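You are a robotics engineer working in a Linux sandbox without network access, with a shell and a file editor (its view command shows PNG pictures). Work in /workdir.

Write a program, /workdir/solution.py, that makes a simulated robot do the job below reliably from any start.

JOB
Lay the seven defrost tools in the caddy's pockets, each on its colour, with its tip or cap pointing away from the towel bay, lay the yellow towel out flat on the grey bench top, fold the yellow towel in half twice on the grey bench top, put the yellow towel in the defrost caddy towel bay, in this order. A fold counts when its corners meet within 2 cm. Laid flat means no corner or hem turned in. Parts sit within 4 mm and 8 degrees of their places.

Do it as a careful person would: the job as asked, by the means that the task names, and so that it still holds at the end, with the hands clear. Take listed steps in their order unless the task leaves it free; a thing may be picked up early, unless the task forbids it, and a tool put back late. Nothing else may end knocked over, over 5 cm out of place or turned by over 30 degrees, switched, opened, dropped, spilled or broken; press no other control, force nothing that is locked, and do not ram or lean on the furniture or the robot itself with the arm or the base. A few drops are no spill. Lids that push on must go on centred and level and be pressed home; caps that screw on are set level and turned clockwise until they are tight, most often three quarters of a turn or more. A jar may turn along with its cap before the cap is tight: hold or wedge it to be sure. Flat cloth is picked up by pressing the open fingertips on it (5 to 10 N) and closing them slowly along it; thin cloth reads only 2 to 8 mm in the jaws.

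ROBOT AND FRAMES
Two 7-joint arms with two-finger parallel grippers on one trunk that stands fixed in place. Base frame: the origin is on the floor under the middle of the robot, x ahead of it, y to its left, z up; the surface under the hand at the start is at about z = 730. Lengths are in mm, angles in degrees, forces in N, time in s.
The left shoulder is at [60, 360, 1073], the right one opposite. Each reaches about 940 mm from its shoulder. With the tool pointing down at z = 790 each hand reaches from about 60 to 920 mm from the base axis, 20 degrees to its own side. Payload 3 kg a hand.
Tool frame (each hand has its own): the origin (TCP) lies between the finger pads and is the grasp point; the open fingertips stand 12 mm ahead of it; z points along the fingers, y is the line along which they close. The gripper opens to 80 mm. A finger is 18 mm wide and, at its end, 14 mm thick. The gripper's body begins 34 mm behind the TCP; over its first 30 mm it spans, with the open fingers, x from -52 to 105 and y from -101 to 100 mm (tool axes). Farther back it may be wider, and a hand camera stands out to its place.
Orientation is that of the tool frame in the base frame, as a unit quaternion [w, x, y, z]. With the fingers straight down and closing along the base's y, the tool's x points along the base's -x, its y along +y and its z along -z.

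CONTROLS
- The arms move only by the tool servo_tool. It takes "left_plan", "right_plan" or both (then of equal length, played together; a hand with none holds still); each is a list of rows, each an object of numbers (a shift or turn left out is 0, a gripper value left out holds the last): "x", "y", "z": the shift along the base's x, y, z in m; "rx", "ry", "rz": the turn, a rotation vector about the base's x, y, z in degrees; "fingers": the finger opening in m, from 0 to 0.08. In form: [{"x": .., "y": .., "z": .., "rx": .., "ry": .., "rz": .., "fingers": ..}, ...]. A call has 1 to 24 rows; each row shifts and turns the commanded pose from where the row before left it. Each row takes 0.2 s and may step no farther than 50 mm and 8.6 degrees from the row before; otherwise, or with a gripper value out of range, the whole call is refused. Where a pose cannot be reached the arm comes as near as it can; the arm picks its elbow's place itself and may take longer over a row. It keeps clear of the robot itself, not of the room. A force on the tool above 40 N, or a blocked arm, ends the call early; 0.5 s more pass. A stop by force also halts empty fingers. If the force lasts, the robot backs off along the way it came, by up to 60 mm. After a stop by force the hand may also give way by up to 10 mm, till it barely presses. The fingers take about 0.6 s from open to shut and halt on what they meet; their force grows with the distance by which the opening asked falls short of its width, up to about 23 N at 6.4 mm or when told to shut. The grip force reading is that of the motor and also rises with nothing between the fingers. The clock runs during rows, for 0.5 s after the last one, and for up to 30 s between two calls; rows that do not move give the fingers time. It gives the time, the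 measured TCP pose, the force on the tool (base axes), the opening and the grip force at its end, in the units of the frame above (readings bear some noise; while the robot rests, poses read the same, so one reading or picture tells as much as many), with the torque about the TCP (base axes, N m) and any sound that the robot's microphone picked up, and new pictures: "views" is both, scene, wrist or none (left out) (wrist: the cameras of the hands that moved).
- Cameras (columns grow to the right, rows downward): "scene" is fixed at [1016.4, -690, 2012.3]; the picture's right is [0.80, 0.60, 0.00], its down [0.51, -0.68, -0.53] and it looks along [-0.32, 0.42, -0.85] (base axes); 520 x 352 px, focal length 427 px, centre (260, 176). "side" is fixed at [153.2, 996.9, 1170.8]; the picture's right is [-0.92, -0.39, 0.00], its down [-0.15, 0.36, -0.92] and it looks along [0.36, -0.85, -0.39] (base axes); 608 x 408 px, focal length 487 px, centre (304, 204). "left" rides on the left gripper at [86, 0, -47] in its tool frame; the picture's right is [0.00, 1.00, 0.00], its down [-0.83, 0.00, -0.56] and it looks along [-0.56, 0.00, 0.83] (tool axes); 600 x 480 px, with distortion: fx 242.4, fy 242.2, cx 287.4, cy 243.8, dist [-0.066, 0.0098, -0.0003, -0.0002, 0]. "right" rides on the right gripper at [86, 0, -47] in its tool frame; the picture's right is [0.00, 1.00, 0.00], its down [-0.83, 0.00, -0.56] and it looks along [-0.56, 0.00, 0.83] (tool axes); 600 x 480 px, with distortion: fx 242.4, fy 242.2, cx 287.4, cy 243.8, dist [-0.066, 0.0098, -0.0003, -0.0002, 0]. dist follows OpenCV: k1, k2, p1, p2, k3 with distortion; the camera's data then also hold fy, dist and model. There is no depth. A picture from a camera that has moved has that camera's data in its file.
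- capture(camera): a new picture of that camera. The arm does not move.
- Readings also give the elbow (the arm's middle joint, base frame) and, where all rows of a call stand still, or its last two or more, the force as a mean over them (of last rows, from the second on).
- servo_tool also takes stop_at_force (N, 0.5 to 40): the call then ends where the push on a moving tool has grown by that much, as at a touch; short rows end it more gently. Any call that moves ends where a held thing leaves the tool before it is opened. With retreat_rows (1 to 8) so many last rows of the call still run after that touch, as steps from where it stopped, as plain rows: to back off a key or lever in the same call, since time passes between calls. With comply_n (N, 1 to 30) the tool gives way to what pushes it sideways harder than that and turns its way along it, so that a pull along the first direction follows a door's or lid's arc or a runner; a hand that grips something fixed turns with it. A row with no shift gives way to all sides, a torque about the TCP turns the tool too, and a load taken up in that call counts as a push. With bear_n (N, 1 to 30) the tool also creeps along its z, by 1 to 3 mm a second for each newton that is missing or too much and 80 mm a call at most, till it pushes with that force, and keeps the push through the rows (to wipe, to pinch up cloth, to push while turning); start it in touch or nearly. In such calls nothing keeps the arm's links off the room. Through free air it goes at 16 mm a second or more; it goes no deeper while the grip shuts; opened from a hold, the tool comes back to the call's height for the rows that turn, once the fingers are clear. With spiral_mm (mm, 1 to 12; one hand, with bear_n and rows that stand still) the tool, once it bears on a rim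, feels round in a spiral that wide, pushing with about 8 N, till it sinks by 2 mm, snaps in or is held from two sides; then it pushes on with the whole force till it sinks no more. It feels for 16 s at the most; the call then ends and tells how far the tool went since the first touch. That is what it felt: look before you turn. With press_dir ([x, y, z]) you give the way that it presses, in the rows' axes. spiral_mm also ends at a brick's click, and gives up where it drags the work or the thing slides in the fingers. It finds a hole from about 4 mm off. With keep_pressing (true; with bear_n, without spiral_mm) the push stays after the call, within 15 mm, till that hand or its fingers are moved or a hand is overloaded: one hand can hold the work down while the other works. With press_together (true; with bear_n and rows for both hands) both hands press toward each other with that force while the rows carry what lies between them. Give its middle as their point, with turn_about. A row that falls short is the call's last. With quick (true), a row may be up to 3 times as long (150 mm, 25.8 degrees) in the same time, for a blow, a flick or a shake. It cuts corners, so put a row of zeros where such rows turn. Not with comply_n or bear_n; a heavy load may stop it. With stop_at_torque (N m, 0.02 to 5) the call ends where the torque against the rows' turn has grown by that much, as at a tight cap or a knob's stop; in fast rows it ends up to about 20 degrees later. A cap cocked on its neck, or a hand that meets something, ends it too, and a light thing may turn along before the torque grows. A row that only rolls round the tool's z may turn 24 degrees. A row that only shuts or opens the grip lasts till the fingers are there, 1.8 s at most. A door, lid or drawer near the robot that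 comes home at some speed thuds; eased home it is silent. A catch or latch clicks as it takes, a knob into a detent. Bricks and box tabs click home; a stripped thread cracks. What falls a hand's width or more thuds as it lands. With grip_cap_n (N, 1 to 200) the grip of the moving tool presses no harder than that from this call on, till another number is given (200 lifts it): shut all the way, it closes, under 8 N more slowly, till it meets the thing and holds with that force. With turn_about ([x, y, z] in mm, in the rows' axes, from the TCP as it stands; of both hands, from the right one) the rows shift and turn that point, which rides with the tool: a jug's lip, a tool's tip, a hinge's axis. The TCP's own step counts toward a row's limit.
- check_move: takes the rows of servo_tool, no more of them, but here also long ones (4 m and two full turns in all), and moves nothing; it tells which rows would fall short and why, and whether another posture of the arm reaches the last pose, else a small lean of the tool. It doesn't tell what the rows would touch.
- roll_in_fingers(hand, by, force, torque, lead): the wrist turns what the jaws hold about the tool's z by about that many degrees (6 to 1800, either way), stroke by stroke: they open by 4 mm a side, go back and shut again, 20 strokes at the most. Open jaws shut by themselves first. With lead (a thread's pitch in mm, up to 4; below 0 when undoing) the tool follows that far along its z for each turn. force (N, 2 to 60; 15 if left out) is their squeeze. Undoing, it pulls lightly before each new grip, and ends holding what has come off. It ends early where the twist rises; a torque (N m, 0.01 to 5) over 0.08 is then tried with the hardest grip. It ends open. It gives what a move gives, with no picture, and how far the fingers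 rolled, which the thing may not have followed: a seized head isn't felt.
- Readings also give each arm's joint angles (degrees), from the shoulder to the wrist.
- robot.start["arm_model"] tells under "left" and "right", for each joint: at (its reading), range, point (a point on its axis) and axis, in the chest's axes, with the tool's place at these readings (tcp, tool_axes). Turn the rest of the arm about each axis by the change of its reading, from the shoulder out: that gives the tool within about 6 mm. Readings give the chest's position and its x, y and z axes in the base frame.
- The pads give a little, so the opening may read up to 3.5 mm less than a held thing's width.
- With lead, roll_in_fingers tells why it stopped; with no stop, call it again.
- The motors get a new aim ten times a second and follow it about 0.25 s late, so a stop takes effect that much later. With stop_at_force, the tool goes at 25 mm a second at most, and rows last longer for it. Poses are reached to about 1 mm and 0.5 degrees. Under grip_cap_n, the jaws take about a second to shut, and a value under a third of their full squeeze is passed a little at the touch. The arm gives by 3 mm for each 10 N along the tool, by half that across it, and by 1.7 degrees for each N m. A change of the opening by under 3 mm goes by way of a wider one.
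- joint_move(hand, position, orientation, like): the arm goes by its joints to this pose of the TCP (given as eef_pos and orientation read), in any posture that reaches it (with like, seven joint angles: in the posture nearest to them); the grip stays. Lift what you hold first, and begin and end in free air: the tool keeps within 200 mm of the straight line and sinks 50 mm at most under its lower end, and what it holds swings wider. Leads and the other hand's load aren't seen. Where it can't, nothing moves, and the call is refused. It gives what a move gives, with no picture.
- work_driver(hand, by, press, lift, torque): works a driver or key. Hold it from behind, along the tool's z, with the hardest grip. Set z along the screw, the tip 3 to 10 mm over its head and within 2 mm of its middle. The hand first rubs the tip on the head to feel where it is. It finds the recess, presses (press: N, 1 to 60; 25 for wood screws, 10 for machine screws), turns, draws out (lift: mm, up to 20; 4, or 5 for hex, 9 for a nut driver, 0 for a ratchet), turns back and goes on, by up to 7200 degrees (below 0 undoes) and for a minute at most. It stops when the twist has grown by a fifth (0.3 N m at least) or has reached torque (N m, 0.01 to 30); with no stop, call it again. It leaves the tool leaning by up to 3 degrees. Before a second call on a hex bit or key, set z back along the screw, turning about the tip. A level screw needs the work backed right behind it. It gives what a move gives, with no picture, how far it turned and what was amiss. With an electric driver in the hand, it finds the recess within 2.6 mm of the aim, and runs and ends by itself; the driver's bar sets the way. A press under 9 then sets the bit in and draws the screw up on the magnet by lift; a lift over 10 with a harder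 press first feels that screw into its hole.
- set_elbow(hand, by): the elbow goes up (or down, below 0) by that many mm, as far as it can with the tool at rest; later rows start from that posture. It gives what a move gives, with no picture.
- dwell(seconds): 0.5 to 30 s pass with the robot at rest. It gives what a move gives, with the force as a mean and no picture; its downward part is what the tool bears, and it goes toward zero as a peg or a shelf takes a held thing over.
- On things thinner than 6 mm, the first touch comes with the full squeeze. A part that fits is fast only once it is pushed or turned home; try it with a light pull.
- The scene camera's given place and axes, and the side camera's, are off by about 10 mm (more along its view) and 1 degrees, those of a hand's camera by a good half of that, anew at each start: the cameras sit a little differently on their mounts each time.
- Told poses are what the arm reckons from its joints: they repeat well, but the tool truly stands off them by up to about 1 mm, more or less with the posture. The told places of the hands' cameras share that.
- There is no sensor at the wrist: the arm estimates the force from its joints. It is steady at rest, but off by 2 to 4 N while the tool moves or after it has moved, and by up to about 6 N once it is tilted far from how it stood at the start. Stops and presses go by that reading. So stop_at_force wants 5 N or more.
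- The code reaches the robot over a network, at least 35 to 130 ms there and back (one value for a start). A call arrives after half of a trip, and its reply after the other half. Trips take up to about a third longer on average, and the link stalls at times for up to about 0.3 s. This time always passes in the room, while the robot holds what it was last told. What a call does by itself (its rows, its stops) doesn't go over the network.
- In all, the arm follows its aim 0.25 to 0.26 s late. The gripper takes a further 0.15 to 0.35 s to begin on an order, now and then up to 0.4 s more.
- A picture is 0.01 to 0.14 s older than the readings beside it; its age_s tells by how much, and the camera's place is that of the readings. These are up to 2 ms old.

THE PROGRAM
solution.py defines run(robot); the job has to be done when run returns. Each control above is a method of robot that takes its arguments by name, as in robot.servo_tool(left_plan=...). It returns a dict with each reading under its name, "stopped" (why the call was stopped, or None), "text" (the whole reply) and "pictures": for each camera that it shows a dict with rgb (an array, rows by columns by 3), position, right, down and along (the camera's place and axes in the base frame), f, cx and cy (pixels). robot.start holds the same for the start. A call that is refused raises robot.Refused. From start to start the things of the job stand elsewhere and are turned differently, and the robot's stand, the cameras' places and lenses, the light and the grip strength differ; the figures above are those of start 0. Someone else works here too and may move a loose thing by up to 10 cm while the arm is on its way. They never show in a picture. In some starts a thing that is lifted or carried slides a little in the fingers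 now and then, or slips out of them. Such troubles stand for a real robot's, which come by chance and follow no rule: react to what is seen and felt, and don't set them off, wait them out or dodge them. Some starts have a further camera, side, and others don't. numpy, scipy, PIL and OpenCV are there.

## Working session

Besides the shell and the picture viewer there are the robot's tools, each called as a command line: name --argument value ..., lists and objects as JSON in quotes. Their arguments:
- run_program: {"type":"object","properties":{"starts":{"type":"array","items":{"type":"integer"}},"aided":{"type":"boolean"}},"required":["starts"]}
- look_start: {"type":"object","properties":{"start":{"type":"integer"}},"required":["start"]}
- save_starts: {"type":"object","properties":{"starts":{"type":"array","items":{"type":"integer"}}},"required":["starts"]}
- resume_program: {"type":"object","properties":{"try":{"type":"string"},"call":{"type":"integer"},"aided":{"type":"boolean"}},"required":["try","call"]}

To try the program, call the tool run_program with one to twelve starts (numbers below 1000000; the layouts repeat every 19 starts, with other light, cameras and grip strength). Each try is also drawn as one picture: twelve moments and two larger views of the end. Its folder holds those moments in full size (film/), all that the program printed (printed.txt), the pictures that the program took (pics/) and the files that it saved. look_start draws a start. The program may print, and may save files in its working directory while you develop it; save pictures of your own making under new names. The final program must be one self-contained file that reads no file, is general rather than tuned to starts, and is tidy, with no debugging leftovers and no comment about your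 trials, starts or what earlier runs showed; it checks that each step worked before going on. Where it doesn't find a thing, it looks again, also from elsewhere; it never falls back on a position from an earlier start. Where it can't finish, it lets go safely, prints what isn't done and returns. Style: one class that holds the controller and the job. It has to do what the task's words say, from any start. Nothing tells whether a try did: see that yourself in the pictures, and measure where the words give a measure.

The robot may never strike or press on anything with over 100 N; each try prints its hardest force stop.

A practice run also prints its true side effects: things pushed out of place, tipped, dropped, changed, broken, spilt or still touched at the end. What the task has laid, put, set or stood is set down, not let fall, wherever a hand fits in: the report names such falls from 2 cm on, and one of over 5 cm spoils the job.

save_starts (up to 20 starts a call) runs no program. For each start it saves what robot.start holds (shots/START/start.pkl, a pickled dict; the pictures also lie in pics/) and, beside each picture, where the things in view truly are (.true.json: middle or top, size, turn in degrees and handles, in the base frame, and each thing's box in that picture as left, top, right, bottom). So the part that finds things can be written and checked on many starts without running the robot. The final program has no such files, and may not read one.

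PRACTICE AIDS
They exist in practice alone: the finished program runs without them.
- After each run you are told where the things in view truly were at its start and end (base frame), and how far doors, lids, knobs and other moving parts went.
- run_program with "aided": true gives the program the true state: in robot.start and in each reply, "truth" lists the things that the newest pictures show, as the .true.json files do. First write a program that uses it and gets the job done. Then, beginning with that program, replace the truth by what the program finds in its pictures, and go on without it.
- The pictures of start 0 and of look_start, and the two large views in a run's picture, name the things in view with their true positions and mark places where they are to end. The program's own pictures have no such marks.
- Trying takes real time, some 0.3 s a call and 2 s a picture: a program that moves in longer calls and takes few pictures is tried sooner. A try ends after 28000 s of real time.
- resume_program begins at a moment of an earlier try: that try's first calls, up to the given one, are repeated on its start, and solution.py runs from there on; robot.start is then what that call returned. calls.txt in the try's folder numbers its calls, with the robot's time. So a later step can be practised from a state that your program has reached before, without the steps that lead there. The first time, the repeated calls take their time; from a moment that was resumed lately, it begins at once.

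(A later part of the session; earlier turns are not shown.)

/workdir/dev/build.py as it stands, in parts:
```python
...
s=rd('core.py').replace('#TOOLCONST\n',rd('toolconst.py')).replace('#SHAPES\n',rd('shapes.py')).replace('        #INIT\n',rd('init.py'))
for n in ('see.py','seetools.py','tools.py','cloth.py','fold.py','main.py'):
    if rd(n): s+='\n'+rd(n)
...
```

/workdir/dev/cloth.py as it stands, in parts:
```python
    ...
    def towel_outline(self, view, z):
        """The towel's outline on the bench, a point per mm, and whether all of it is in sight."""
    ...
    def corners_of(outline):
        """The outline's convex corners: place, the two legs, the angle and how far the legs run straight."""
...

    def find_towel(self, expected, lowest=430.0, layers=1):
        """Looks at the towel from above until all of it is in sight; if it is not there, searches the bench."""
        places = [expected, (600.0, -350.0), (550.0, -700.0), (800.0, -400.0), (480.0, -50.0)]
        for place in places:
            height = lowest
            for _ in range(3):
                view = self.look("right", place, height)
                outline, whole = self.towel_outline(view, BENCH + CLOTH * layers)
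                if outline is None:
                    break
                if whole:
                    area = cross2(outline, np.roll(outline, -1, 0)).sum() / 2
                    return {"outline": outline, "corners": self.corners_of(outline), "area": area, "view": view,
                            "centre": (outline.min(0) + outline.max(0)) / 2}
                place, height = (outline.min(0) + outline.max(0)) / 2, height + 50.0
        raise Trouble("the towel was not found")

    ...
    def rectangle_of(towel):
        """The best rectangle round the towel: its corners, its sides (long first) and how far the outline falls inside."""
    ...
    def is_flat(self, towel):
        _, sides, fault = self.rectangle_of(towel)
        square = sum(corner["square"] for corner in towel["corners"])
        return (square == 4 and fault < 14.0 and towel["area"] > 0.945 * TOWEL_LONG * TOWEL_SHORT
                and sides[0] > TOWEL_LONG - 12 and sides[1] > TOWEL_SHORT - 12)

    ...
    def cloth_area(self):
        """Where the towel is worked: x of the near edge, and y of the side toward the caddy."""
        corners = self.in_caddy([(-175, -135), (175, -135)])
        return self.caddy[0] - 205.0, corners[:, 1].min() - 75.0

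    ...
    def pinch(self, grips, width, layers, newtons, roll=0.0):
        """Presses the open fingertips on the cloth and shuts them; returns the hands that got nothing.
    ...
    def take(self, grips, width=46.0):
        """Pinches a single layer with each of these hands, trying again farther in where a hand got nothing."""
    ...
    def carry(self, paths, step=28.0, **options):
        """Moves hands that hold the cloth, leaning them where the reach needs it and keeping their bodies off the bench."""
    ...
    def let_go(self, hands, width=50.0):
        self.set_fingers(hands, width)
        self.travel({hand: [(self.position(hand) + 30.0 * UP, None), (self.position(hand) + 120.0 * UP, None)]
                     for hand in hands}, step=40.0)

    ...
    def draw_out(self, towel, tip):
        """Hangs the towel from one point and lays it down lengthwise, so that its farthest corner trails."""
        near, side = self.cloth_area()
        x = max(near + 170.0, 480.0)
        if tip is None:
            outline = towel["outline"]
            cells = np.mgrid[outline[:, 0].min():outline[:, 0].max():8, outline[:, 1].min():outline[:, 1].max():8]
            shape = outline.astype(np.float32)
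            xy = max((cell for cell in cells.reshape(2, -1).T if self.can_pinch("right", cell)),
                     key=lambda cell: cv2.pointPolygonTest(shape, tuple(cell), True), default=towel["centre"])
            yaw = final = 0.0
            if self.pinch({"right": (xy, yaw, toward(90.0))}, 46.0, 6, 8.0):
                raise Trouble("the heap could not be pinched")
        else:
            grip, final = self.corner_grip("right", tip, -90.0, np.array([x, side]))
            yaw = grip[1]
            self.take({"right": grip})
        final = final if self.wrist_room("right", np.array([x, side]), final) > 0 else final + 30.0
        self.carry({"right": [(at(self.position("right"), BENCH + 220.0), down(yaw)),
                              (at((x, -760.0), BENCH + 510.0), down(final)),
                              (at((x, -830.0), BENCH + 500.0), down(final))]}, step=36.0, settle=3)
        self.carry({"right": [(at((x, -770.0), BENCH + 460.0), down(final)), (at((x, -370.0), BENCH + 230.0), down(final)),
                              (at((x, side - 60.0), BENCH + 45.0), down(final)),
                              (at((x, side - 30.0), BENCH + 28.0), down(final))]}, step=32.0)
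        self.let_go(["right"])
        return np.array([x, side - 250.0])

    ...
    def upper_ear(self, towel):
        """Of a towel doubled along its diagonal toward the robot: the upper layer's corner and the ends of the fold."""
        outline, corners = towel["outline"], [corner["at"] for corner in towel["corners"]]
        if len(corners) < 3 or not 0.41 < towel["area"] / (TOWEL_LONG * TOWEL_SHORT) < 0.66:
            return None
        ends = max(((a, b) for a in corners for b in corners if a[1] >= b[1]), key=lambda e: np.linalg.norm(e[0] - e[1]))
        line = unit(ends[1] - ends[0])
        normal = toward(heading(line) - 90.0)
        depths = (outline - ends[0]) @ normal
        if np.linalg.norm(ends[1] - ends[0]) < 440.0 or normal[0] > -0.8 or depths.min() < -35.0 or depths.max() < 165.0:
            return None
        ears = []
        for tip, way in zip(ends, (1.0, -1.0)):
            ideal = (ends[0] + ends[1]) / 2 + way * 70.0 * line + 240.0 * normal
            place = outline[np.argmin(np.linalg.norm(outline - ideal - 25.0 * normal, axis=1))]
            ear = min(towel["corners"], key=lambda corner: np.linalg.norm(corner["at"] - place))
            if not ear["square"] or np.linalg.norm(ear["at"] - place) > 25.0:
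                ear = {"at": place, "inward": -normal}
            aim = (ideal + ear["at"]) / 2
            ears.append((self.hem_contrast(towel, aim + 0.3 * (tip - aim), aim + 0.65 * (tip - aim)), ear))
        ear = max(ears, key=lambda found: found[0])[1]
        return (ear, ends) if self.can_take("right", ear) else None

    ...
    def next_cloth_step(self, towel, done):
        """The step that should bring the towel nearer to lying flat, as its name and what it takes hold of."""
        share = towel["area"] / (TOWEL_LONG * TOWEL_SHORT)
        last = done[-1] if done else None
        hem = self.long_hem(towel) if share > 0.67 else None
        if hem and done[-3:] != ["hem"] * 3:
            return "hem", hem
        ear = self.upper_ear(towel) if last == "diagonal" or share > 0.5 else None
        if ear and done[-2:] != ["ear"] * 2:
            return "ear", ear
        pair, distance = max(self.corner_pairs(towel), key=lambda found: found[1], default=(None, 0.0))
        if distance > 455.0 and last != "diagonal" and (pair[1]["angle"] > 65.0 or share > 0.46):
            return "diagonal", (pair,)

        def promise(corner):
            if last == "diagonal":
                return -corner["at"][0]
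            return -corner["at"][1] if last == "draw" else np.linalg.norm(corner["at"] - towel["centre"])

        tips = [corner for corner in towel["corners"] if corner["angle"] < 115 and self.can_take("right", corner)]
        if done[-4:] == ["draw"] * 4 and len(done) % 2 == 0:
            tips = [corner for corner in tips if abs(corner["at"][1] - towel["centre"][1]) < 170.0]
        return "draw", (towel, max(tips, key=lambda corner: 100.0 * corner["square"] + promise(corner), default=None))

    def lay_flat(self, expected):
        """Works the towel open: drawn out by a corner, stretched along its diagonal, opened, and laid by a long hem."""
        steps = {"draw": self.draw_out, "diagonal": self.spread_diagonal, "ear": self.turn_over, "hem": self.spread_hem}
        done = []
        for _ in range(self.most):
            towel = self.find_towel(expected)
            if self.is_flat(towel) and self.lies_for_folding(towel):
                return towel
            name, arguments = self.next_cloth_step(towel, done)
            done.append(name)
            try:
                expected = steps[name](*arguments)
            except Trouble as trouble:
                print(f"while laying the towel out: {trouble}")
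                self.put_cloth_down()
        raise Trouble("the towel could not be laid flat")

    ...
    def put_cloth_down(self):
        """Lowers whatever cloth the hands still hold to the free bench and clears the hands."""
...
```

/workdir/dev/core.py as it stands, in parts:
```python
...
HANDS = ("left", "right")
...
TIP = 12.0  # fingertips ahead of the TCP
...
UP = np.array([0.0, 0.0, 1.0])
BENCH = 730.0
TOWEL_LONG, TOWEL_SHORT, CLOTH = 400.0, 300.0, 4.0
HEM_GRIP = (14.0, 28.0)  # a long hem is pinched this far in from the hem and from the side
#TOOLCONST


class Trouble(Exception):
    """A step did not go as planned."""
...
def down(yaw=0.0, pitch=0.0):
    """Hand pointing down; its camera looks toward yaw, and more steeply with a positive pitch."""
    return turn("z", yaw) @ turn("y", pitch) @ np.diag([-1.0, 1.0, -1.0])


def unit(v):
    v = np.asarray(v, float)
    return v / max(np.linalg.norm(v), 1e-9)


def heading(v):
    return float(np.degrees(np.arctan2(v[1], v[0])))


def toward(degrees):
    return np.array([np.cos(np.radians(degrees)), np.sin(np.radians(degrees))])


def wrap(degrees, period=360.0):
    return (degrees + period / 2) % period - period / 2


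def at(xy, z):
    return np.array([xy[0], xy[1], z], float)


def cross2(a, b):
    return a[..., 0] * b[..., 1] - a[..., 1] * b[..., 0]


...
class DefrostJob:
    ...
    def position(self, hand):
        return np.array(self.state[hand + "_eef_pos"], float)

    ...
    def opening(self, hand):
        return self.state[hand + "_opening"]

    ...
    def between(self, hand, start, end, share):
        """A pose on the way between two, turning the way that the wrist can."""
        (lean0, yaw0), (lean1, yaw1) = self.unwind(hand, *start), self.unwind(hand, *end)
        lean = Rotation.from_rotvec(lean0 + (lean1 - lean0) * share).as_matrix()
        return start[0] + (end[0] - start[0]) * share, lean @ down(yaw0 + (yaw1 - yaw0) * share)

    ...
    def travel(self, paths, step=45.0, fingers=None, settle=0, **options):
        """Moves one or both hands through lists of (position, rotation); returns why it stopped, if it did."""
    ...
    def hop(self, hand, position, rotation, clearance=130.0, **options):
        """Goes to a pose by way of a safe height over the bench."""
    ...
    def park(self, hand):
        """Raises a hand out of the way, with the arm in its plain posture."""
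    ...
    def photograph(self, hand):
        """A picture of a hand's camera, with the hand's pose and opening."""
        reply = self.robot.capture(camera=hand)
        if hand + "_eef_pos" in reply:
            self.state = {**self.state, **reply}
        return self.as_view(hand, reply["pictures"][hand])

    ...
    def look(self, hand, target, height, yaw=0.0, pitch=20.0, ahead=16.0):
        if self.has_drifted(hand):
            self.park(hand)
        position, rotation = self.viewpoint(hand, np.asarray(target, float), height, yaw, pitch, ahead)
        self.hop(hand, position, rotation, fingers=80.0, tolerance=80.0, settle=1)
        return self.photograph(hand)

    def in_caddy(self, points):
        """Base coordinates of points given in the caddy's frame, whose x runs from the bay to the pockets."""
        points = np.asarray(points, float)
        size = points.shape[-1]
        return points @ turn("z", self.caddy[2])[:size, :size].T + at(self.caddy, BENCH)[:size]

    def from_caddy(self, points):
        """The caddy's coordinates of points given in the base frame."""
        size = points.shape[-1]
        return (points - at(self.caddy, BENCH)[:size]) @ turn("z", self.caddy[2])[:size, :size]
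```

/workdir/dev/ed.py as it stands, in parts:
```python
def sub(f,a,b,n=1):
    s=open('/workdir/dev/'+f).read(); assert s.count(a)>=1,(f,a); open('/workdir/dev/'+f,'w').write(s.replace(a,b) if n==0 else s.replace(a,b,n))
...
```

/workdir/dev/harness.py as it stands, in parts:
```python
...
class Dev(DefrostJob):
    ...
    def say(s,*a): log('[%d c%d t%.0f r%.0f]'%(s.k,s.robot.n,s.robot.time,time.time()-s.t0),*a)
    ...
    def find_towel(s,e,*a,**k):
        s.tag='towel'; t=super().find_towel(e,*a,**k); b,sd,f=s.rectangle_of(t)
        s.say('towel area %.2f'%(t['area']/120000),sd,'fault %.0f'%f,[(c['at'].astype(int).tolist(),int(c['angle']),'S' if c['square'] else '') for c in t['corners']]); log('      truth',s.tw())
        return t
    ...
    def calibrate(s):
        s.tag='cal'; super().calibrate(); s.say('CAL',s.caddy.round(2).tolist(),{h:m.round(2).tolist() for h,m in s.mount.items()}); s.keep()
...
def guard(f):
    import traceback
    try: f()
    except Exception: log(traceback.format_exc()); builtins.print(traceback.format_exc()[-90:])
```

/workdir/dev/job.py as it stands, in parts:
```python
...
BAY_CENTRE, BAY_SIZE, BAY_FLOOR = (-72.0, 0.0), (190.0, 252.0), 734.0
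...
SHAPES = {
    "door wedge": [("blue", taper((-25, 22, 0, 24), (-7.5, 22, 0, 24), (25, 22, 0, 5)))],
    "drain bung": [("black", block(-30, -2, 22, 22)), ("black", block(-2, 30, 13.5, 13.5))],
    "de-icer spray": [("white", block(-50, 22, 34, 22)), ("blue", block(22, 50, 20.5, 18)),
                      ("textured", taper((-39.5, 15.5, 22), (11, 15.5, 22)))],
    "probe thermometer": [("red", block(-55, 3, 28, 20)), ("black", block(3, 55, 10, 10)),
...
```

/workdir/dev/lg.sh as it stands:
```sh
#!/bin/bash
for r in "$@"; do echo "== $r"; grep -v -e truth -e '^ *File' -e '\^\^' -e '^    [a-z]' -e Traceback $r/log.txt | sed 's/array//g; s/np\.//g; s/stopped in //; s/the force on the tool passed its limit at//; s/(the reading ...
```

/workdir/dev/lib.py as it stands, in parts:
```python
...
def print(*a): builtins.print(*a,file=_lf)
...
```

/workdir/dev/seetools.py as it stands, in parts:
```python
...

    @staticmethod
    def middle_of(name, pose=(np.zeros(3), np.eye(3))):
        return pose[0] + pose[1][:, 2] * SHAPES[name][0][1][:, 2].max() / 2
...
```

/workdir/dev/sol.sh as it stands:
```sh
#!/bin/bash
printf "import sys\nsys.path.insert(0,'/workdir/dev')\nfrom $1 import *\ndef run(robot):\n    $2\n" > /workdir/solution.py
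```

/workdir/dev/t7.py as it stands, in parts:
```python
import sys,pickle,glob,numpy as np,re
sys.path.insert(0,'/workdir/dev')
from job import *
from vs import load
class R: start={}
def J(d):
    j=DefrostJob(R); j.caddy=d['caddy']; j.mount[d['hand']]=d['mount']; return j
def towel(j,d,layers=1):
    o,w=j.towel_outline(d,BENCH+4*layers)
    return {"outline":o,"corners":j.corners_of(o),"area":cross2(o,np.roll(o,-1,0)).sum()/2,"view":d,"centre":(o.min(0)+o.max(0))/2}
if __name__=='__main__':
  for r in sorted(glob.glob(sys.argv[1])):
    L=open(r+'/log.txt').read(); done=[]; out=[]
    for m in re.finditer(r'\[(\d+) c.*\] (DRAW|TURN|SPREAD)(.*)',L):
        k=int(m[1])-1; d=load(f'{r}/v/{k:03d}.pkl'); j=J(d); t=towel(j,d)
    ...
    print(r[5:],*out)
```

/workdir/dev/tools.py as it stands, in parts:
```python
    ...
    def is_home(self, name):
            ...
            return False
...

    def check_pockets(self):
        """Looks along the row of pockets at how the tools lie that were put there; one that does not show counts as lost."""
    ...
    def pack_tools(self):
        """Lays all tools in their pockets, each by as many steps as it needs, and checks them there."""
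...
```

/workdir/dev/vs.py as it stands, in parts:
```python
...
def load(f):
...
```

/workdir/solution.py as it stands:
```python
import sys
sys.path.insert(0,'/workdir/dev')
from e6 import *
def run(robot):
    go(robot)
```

```bash
cd /workdir; cat dev/see.py | sed -n 60,110p; ls runs | tail -30; python3 - <<'E'
import json,glob
f=sorted(glob.glob('shots/*/pics/*scene*.true.json'))[:1] or sorted(glob.glob('shots/*/*scene*.true.json'))[:1]
print(f)
d=json.load(open(f[0]))
for t in d:
    if 'towel' in t['name']: print(t)
E
```

```text
        def misfit(values):
            self.caddy = values[:3]
            self.mount.update(zip(hands, values[3:].reshape(-1, 6)))
            return np.concatenate([((self.project(view, self.in_caddy(points)) - found) * across).sum(1)
                                   for view, (points, found, across) in zip(views, edges)] + [0.5 * values[3:] / spread])

        if sum(len(points) for points, _, _ in edges) < 12:
            return 0.0
        fit = least_squares(misfit, np.concatenate([self.caddy] + [self.mount[hand] for hand in hands]),
                            loss="soft_l1", f_scale=0.3, max_nfev=40)
        return float(np.mean(np.abs(misfit(fit.x)) < 0.8))

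    def fit_pockets(self, views, names, hands=(), reaches=(8.0, 5.0, 3.0, 2.0)):
        for reach in reaches:
            agreement = self.adjust_to_pockets(views, [self.pocket_edges(view, names, reach) for view in views], hands)
        return agreement

    def find_caddy(self):
        """Searches the bench from high up for the row of pockets."""
        for place in ((520.0, 170.0), (560.0, -100.0), (520.0, 420.0), (620.0, 170.0)):
            view = self.look("left", place, 440.0)
            score, self.caddy = self.match_pockets(view)
            if score > 0.6:
                return view
        raise Trouble("the caddy was not found")

    def calibrate(self):
        """Finds the caddy and, from views of its pockets from several sides, how each camera sits on its hand."""
        # Each look: the point looked at in the caddy's frame, the hand's yaw, the camera's height and the hand's pitch.
        looks = {"left": (((75, 0), 0, 200, 10), ((75, 130), 0, 230, 10), ((75, -130), 0, 230, 10), ((75, 0), 60, 215, 12),
                          ((75, 0), -75, 215, 12), ((75, 0), -150, 400, 5)),
                 "right": (((75, -40), 0, 260, 5), ((75, -210), 0, 300, 5), ((75, -50), 45, 380, 20),
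                           ((75, -50), 105, 300, 5))}
        for _ in range(3):
            self.park("right")
            views = [self.find_caddy()]
            for hand in HANDS:
                views += [self.look(hand, self.in_caddy(point), height, yaw + self.caddy[2], pitch, 8.0)
                          for point, yaw, height, pitch in looks[hand]]
                self.park(hand)
            edges = []
            for view in views:
                self.caddy = self.match_pockets(view)[1]
                self.fit_pockets([view], POCKETS, [view["hand"]])
                edges.append(self.pocket_edges(view, POCKETS, 2.0))
                self.mount[view["hand"]] = np.zeros(6)
            self.adjust_to_pockets(views, edges, HANDS)
            if self.fit_pockets(views, POCKETS, HANDS, reaches=(3.0, 2.0)) > 0.75:
                return
            self.mount = {hand: np.zeros(6) for hand in HANDS}
        raise Trouble("the cameras could not be calibrated on the caddy")
027_start32
027_start34
027_start35
027_start36
027_start37
028_start38
028_start40
028_start43
028_start44
028_start45
028_start49
028_start50
028_start51
028_start52
028_start54
028_start55
028_start56
029_start55
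030_start38
030_start40
030_start43
030_start44
030_start45
030_start49
030_start50
030_start51
030_start52
030_start54
030_start55
030_start56
['shots/0/pics/000_scene.true.json']Traceback (most recent call last):
  File "<stdin>", line 6, in <module>
TypeError: string indices must be integers, not 'str'
```

```bash
cd /workdir; python3 - <<'E'
import json
d=json.load(open('shots/0/pics/000_scene.true.json'))
print(type(d), list(d)[:10] if isinstance(d,dict) else '')
for k,v in d.items():
    if isinstance(v,list):
        for t in v:
            if 'towel' in t.get('name',''): print(t)
    else: print(k,v)
E
ls -d runs/02[3-6]*; W=190 dev/lg.sh runs/024_start18 | tail -25
```

```text
<class 'dict'> ['time_s', 'things']
time_s 0.0
{'name': 'yellow towel', 'centre': [744.0, -425.0, 758.0], 'corners': [[680.0, -487.0, 738.0], [787.0, -548.0, 733.0], [774.0, -313.0, 733.0], [692.0, -334.0, 736.0]], 'top_z': 825.0, 'own_corners': [[692.0, -334.0, 736.0], [745.0, -450.0, 733.0], [787.0, -548.0, 733.0], [691.0, -367.0, 760.0]], 'lies_open': 0.19, 'box': [210, 263, 272, 340]}
{'name': 'defrost caddy towel bay', 'top': [463.0, 170.0, 734.0], 'size': [252.0, 190.0], 'yaw': -90.0}
runs/023_start18
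runs/024_start0
runs/024_start10
runs/024_start11
runs/024_start13
runs/024_start16
runs/024_start17
runs/024_start2
runs/024_start3
runs/024_start5
runs/024_start6
runs/024_start8
runs/024_start9
runs/025_start18
runs/026_start18
== runs/024_start18grep: runs/024_start18/log.txt: No such file or directory
```

```bash
cd /workdir/dev; cp fold.py fold_old.py; cat > fold.py <<'E'
    # ---------------------------------------------------- folding the towel

    def towel_corners(self, towel):
        """The corners of a rectangular towel: near left, near right, far left, far right."""
        box, _, _ = self.rectangle_of(towel)
        found = [corner["at"] for corner in towel["corners"]]
        places = []
        for ideal in box:
            nearest = min(found, key=lambda place: np.linalg.norm(place - ideal), default=ideal)
            places.append(nearest if np.linalg.norm(nearest - ideal) < 25.0 else ideal)
        places.sort(key=lambda place: place[0])
        return np.array(sorted(places[:2], key=lambda place: -place[1]) + sorted(places[2:], key=lambda place: -place[1]))

    def check_fold(self, towel, folds, slack=0.0):
        """Corners that do not meet make the outline of a folded towel too large or leave a step in it."""
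        _, sides, fault = self.rectangle_of(towel)
        least, most = FOLDED_SIZE[folds]
        if np.any(sides < np.array(least) - slack) or np.any(sides > np.array(most) + slack) or fault > 22.0 + slack:
            raise Trouble(f"the corners do not meet after fold {folds}")

    def corner_shift(self, hand, expected, layers):
        """How far a corner of the part that lies on the bench has been dragged, as this hand's camera sees it."""
        towel = self.see_towel(self.photograph(hand), BENCH + CLOTH * layers)
        shifts = [corner["at"] - expected for corner in (towel["corners"] if towel else [])
                  if abs(corner["angle"] - 90.0) < 25.0]
        shift = min(shifts, key=np.linalg.norm, default=None)
        return shift if shift is not None and np.linalg.norm(shift) < 45.0 else None

    def lay_over(self, targets, layers, drag):
        """Carries the held hem in a slack arch and lays it down. Each target is (xy, yaw, the corner that it meets)."""
        low = BENCH + TIP + 2 * layers * CLOTH + 5.0
        starts = {hand: self.position(hand)[:2] for hand in targets}
        yaws = {hand: heading(-self.rotation(hand)[:, 0]) for hand in targets}

        def arch(hand, end, marks):
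            way, spin = end - starts[hand], wrap(targets[hand][1] - yaws[hand])
            return [(at(starts[hand] + ahead * way, low + up * np.linalg.norm(way)), down(yaws[hand] + spin * ahead))
                    for ahead, up in marks]

        ends = {hand: xy + drag * unit(starts[hand] - xy) for hand, (xy, _, _) in targets.items()}
        self.carry({hand: arch(hand, ends[hand], FOLD_ARCH[:4]) for hand in targets}, step=22.0, settle=1)
        for hand, (xy, _, corner) in targets.items():
            shift = self.corner_shift(hand, corner, layers)
            ends[hand] = ends[hand] if shift is None else xy + shift
        self.carry({hand: arch(hand, ends[hand], FOLD_ARCH[4:]) for hand in targets}, step=18.0, settle=1)
        self.let_go(list(targets), 70.0)

    def fold_lengthwise(self, towel):
        """First fold: both hands lay the near hem on the far one."""
        corners = self.towel_corners(towel)
        grips, targets = {}, {}
        for index, hand in enumerate(HANDS):
            near, far = corners[index], corners[2 + index]
            way, along, far_along = unit(far - near), unit(corners[1 - index] - near), unit(corners[3 - index] - far)
            grips[hand] = (near + HEM_GRIP[0] * way + HEM_GRIP[1] * along, heading(along), way)
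            targets[hand] = (far - 30.0 * way + (HEM_GRIP[1] - 2.0) * far_along, heading(far_along), far)
        self.hop("right", at(grips["right"][0], BENCH + 150.0), down(grips["right"][1]), tolerance=60.0)
        self.take(grips, 44.0)
        self.lay_over(targets, 1, 14.0)
        self.park("left")
        towel = self.find_towel((corners.mean(0) + corners[2:].mean(0)) / 2, 300.0, 2)
        self.check_fold(towel, 1)
        return towel

    def take_layers(self, hand, towel, folds, grip_on, width, newtons, roll=0.0):
        """Pinches all layers of the folded towel where grip_on says, harder if it must; returns the towel's corners."""
        layers = 2 ** folds
        for more in (0.0, 3.0, 6.0):
            corners = self.towel_corners(towel)
            missed = self.pinch({hand: grip_on(corners)}, width, layers, newtons + more, roll)
            if not missed and self.opening(hand) > 2.0 + 2.25 * layers:
                return corners
            self.travel({hand: [(self.position(hand) - 10.0 * UP, None)]}, step=5.0)
            self.let_go([hand], 70.0)
            self.park("left")
            towel = self.find_towel(towel["centre"], 300.0, layers)
            self.check_fold(towel, folds)
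        raise Trouble("not all layers could be pinched")

    def fold_across(self, towel):
        """Second fold: the right hand lays the end that is farther from the caddy on the other."""
        def grip_on(corners):
            hem = unit(corners[3] - corners[1])
            inward = toward(heading(hem) + 90.0)
            return corners[3] - 65.0 * hem + 22.0 * inward, heading(hem), inward

        corners = self.take_layers("right", towel, 1, grip_on, 56.0, 11.0, 7.0)
        hem = unit(corners[2] - corners[0])
        target = corners[2] - 65.0 * hem + 40.0 * toward(heading(hem) - 90.0)
        self.lay_over({"right": (target, heading(hem), corners[2])}, 2, 20.0)
        towel = self.find_towel((corners.mean(0) + corners[[0, 2]].mean(0)) / 2, 260.0, 4)
        self.check_fold(towel, 2)
        return towel

    # --------------------------------------------------- packing the towel

    def put_in_bay(self, towel):
        """Lifts the folded towel by a ridge near its closed side and lays it in the bay, open hems first."""
        def grip_on(corners):
            out = toward(heading(corners[[0, 2]].mean(0) - corners[[1, 3]].mean(0)) - 90.0)
            return corners.mean(0) - 30.0 * out, heading(out) - 90.0, out

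        self.park("right")
        grip, yaw, out = grip_on(self.take_layers("left", towel, 2, grip_on, 60.0, 22.0))
        rotation = down(self.caddy[2] - 90.0)

        def over_bay(ahead, height):
            return at(self.in_caddy((BAY_CENTRE[0] + ahead, BAY_CENTRE[1])), BAY_FLOOR + height), rotation

        self.carry({"left": [(at(grip + 32.0 * out, BENCH + 93.0), down(yaw)), (at(grip + 63.0 * out, BENCH + 195.0), down(yaw)),
                             over_bay(70.0, 191.0)]}, settle=2)
        self.carry({"left": [over_bay(70.0, 117.0), over_bay(15.0, 68.0), over_bay(-30.0, 38.0), over_bay(-30.0, 30.0)]},
                   step=15.0)
        self.let_go(["left"], 70.0)
        towel = self.see_in_bay()
        if towel is None or np.any(np.abs(self.from_caddy(towel["outline"]) - BAY_CENTRE) > np.array(BAY_SIZE) / 2 + 3.0):
            raise Trouble("the towel does not lie within the bay")
        self.check_fold(towel, 2, 4.0)

    def see_in_bay(self):
        return self.see_towel(self.look("left", self.in_caddy(BAY_CENTRE), 300.0, self.caddy[2]), BAY_FLOOR + 3 * CLOTH)

    def clear_bay(self):
        """Takes the towel back to the free bench if it lies on the caddy."""
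        near, side = self.cloth_area()
        cells = np.mgrid[-45.0:46.0:15.0, -90.0:91.0:15.0].reshape(2, -1).T + BAY_CENTRE
        for _ in range(3):
            towel = self.see_in_bay()
            depths = [self.depth_in(towel, cell) if towel else 0.0 for cell in self.in_caddy(cells)]
            if max(depths) < 5.0:
                break
            xy = self.in_caddy(cells[np.argmax(depths)])
            if self.pinch({"left": (xy, self.caddy[2], toward(90.0))}, 60.0, 7, 22.0):
                self.let_go(["left"])
                continue
            self.carry({"left": [(at((near + 110.0, y), BENCH + z), down(0.0))
                                 for y, z in ((xy[1], 400.0), (side - 150.0, 400.0), (side - 220.0, 45.0))]})
            self.let_go(["left"])
        self.park("left")

    def pack_towel(self):
        """Lays the towel flat, folds it twice and puts it in the bay; it begins again where a step turns out badly."""
        for _ in range(6):
            try:
                near, side = self.cloth_area()
                towel = self.lay_flat((near + 250.0, side - 300.0))
                self.put_in_bay(self.fold_across(self.fold_lengthwise(towel)))
                return True
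            except Trouble as trouble:
                print(f"With the towel: {trouble}.")
                with suppress(Trouble):
                    self.put_cloth_down()
                    self.park("right")
                    self.clear_bay()
        return False
E
cat > main.py <<'E'
    # ------------------------------------------------------------- the job

    def do_job(self):
        """Does the steps in their order and prints what is not done."""
        towel_packed = False
        try:
            self.calibrate()
            self.pack_tools()
            towel_packed = self.pack_towel()
            self.check_pockets()
        except (Trouble, self.robot.Refused) as trouble:
            print(f"Giving up: {trouble}.")
        for hand in HANDS:
            with suppress(Trouble, self.robot.Refused):
                self.park(hand)
        undone = [f"the {name} is not in its pocket" for name in SHAPES if not self.is_home(name)]
        undone += [] if towel_packed else ["the towel is not folded in the bay"]
        print("Not done: " + "; ".join(undone) + "." if undone else "The tools and the towel are packed.")


def run(robot):
    DefrostJob(robot).do_job()
E
python3 - <<'E'
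from ed import *
sub('core.py','''#TOOLCONST
''','''# The way of the hands in a fold: the share of the distance gone, and the height as a share of that distance.
FOLD_ARCH = ((0.06, 0.1), (0.2, 0.22), (0.4, 0.31), (0.6, 0.32), (0.8, 0.23), (0.94, 0.09), (1.0, 0.0))
# The least and the most that the outline measures after each fold.
FOLDED_SIZE = {1: ((390.0, 143.0), (420.0, 163.0)), 2: ((190.0, 143.0), (214.0, 170.0))}
#TOOLCONST
''')
between('cloth.py','    def find_towel(','    @staticmethod\n    def rectangle_of','''    def see_towel(self, view, z):
        """What a view shows of the towel, whose top is at this height."""
        outline, whole = self.towel_outline(view, z)
        if outline is None:
            return None
        return {"outline": outline, "whole": whole, "corners": self.corners_of(outline), "view": view,
                "share": cross2(outline, np.roll(outline, -1, 0)).sum() / (2 * TOWEL_LONG * TOWEL_SHORT),
                "centre": (outline.min(0) + outline.max(0)) / 2}

    def find_towel(self, expected, lowest=430.0, layers=1):
        """Looks at the towel from above until all of it is in sight; if it is not there, searches the bench."""
        for place in (expected, (600.0, -350.0), (550.0, -700.0), (800.0, -400.0), (480.0, -50.0)):
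            for height in (lowest, lowest + 50.0, lowest + 100.0):
                towel = self.see_towel(self.look("right", place, height), BENCH + CLOTH * layers)
                if towel is None:
                    break
                if towel["whole"]:
                    return towel
                place = towel["centre"]
        raise Trouble("the towel was not found")

    @staticmethod
    def depth_in(towel, xy):
        """How far a point lies inside the towel's outline."""
        return cv2.pointPolygonTest(towel["outline"].astype(np.float32), (float(xy[0]), float(xy[1])), True)

''')
sub('cloth.py','towel["area"] > 0.945 * TOWEL_LONG * TOWEL_SHORT','towel["share"] > 0.945')
sub('cloth.py','towel["area"] / (TOWEL_LONG * TOWEL_SHORT) < 0.66','towel["share"] < 0.66')
sub('cloth.py','''        share = towel["area"] / (TOWEL_LONG * TOWEL_SHORT)
        last = done[-1] if done else None
''','''        share, last = towel["share"], done[-1] if done else None
''')
sub('cloth.py','''            shape = outline.astype(np.float32)
            xy = max(''','''            xy = max(''')
sub('cloth.py','cv2.pointPolygonTest(shape, tuple(cell), True), default','self.depth_in(towel, cell), default')
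sub('cloth.py','range(self.most)','range(24)')
sub('cloth.py','print(f"while laying the towel out: {trouble}")','print(f"While laying the towel out: {trouble}.")')
sub('harness.py',"t['area']/120000","t['share']")
E
cat ed.py; grep -n '"area"\|self\.p\b\|self.most' core.py cloth.py fold.py tools.py see.py seetools.py; python3 build.py; python3 -c "import job"; grep -n "area" t7.py
```

```text
def sub(f,a,b,n=1):
    s=open('/workdir/dev/'+f).read(); assert s.count(a)>=1,(f,a); open('/workdir/dev/'+f,'w').write(s.replace(a,b) if n==0 else s.replace(a,b,n))
def between(f,start,end,new):
    s=open('/workdir/dev/'+f).read(); i=s.index(start); k=s.index(end,i+1) if end else len(s); open('/workdir/dev/'+f,'w').write(s[:i]+new+s[k:])
10:    return {"outline":o,"corners":j.corners_of(o),"area":cross2(o,np.roll(o,-1,0)).sum()/2,"view":d,"centre":(o.min(0)+o.max(0))/2}
```

```bash
cd /workdir/dev; sed -i 's/"area":cross2(o,np.roll(o,-1,0)).sum()\/2,/"share":cross2(o,np.roll(o,-1,0)).sum()\/240000,/' t7.py; cat > e7.py <<'E'
from e5 import *
class Whole(Tool):
    maxgoes=60
    def check_fold(s,t,n,*a):
        b,sd,f=s.rectangle_of(t); c=np.array(s.robot.truth['yellow towel']['own_corners']); k=s.towel_corners(t)
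        if n==1:
            c=c[np.argsort(-c[:,1])]; d=[p[np.argmax(p[:,2])]-p[np.argmin(p[:,2])] for p in (c[:2],c[2:])]; m=max(np.linalg.norm(x[:2]) for x in d)
        else:
            c=c[np.argsort(c[:,2])]; d=c[1:]-c[0]; m=max(np.linalg.norm((p-q)[:2]) for p in c for q in c)
        s.say('FOLD%d'%n,'bay' if a else '',sd,'fault %.0f'%f,'yaw %.0f'%(heading(k[0]-k[1])-90),'gap %.0f'%m,np.array(d).astype(int).tolist(),(s.from_caddy(k.mean(0))-BAY_CENTRE).round() if a else '')
        super().check_fold(t,n,*a)
    def see_in_bay(s): s.tag='bay'; return super().see_in_bay()
    def pack_towel(s): s.say('TOWEL'); return super().pack_towel()
    def fold_lengthwise(s,t): s.say('FLAT'); return super().fold_lengthwise(t)
def go(robot,tools=True):
    j=Whole(robot)
    if not tools: j.pack_tools=lambda:None; j.check_pockets=lambda:None
    guard(j.do_job); j.say('END')
E
./sol.sh e7 "go(robot)"; cd ..; cat solution.py
```

```text
import sys
sys.path.insert(0,'/workdir/dev')
from e7 import *
def run(robot):
    go(robot)
```

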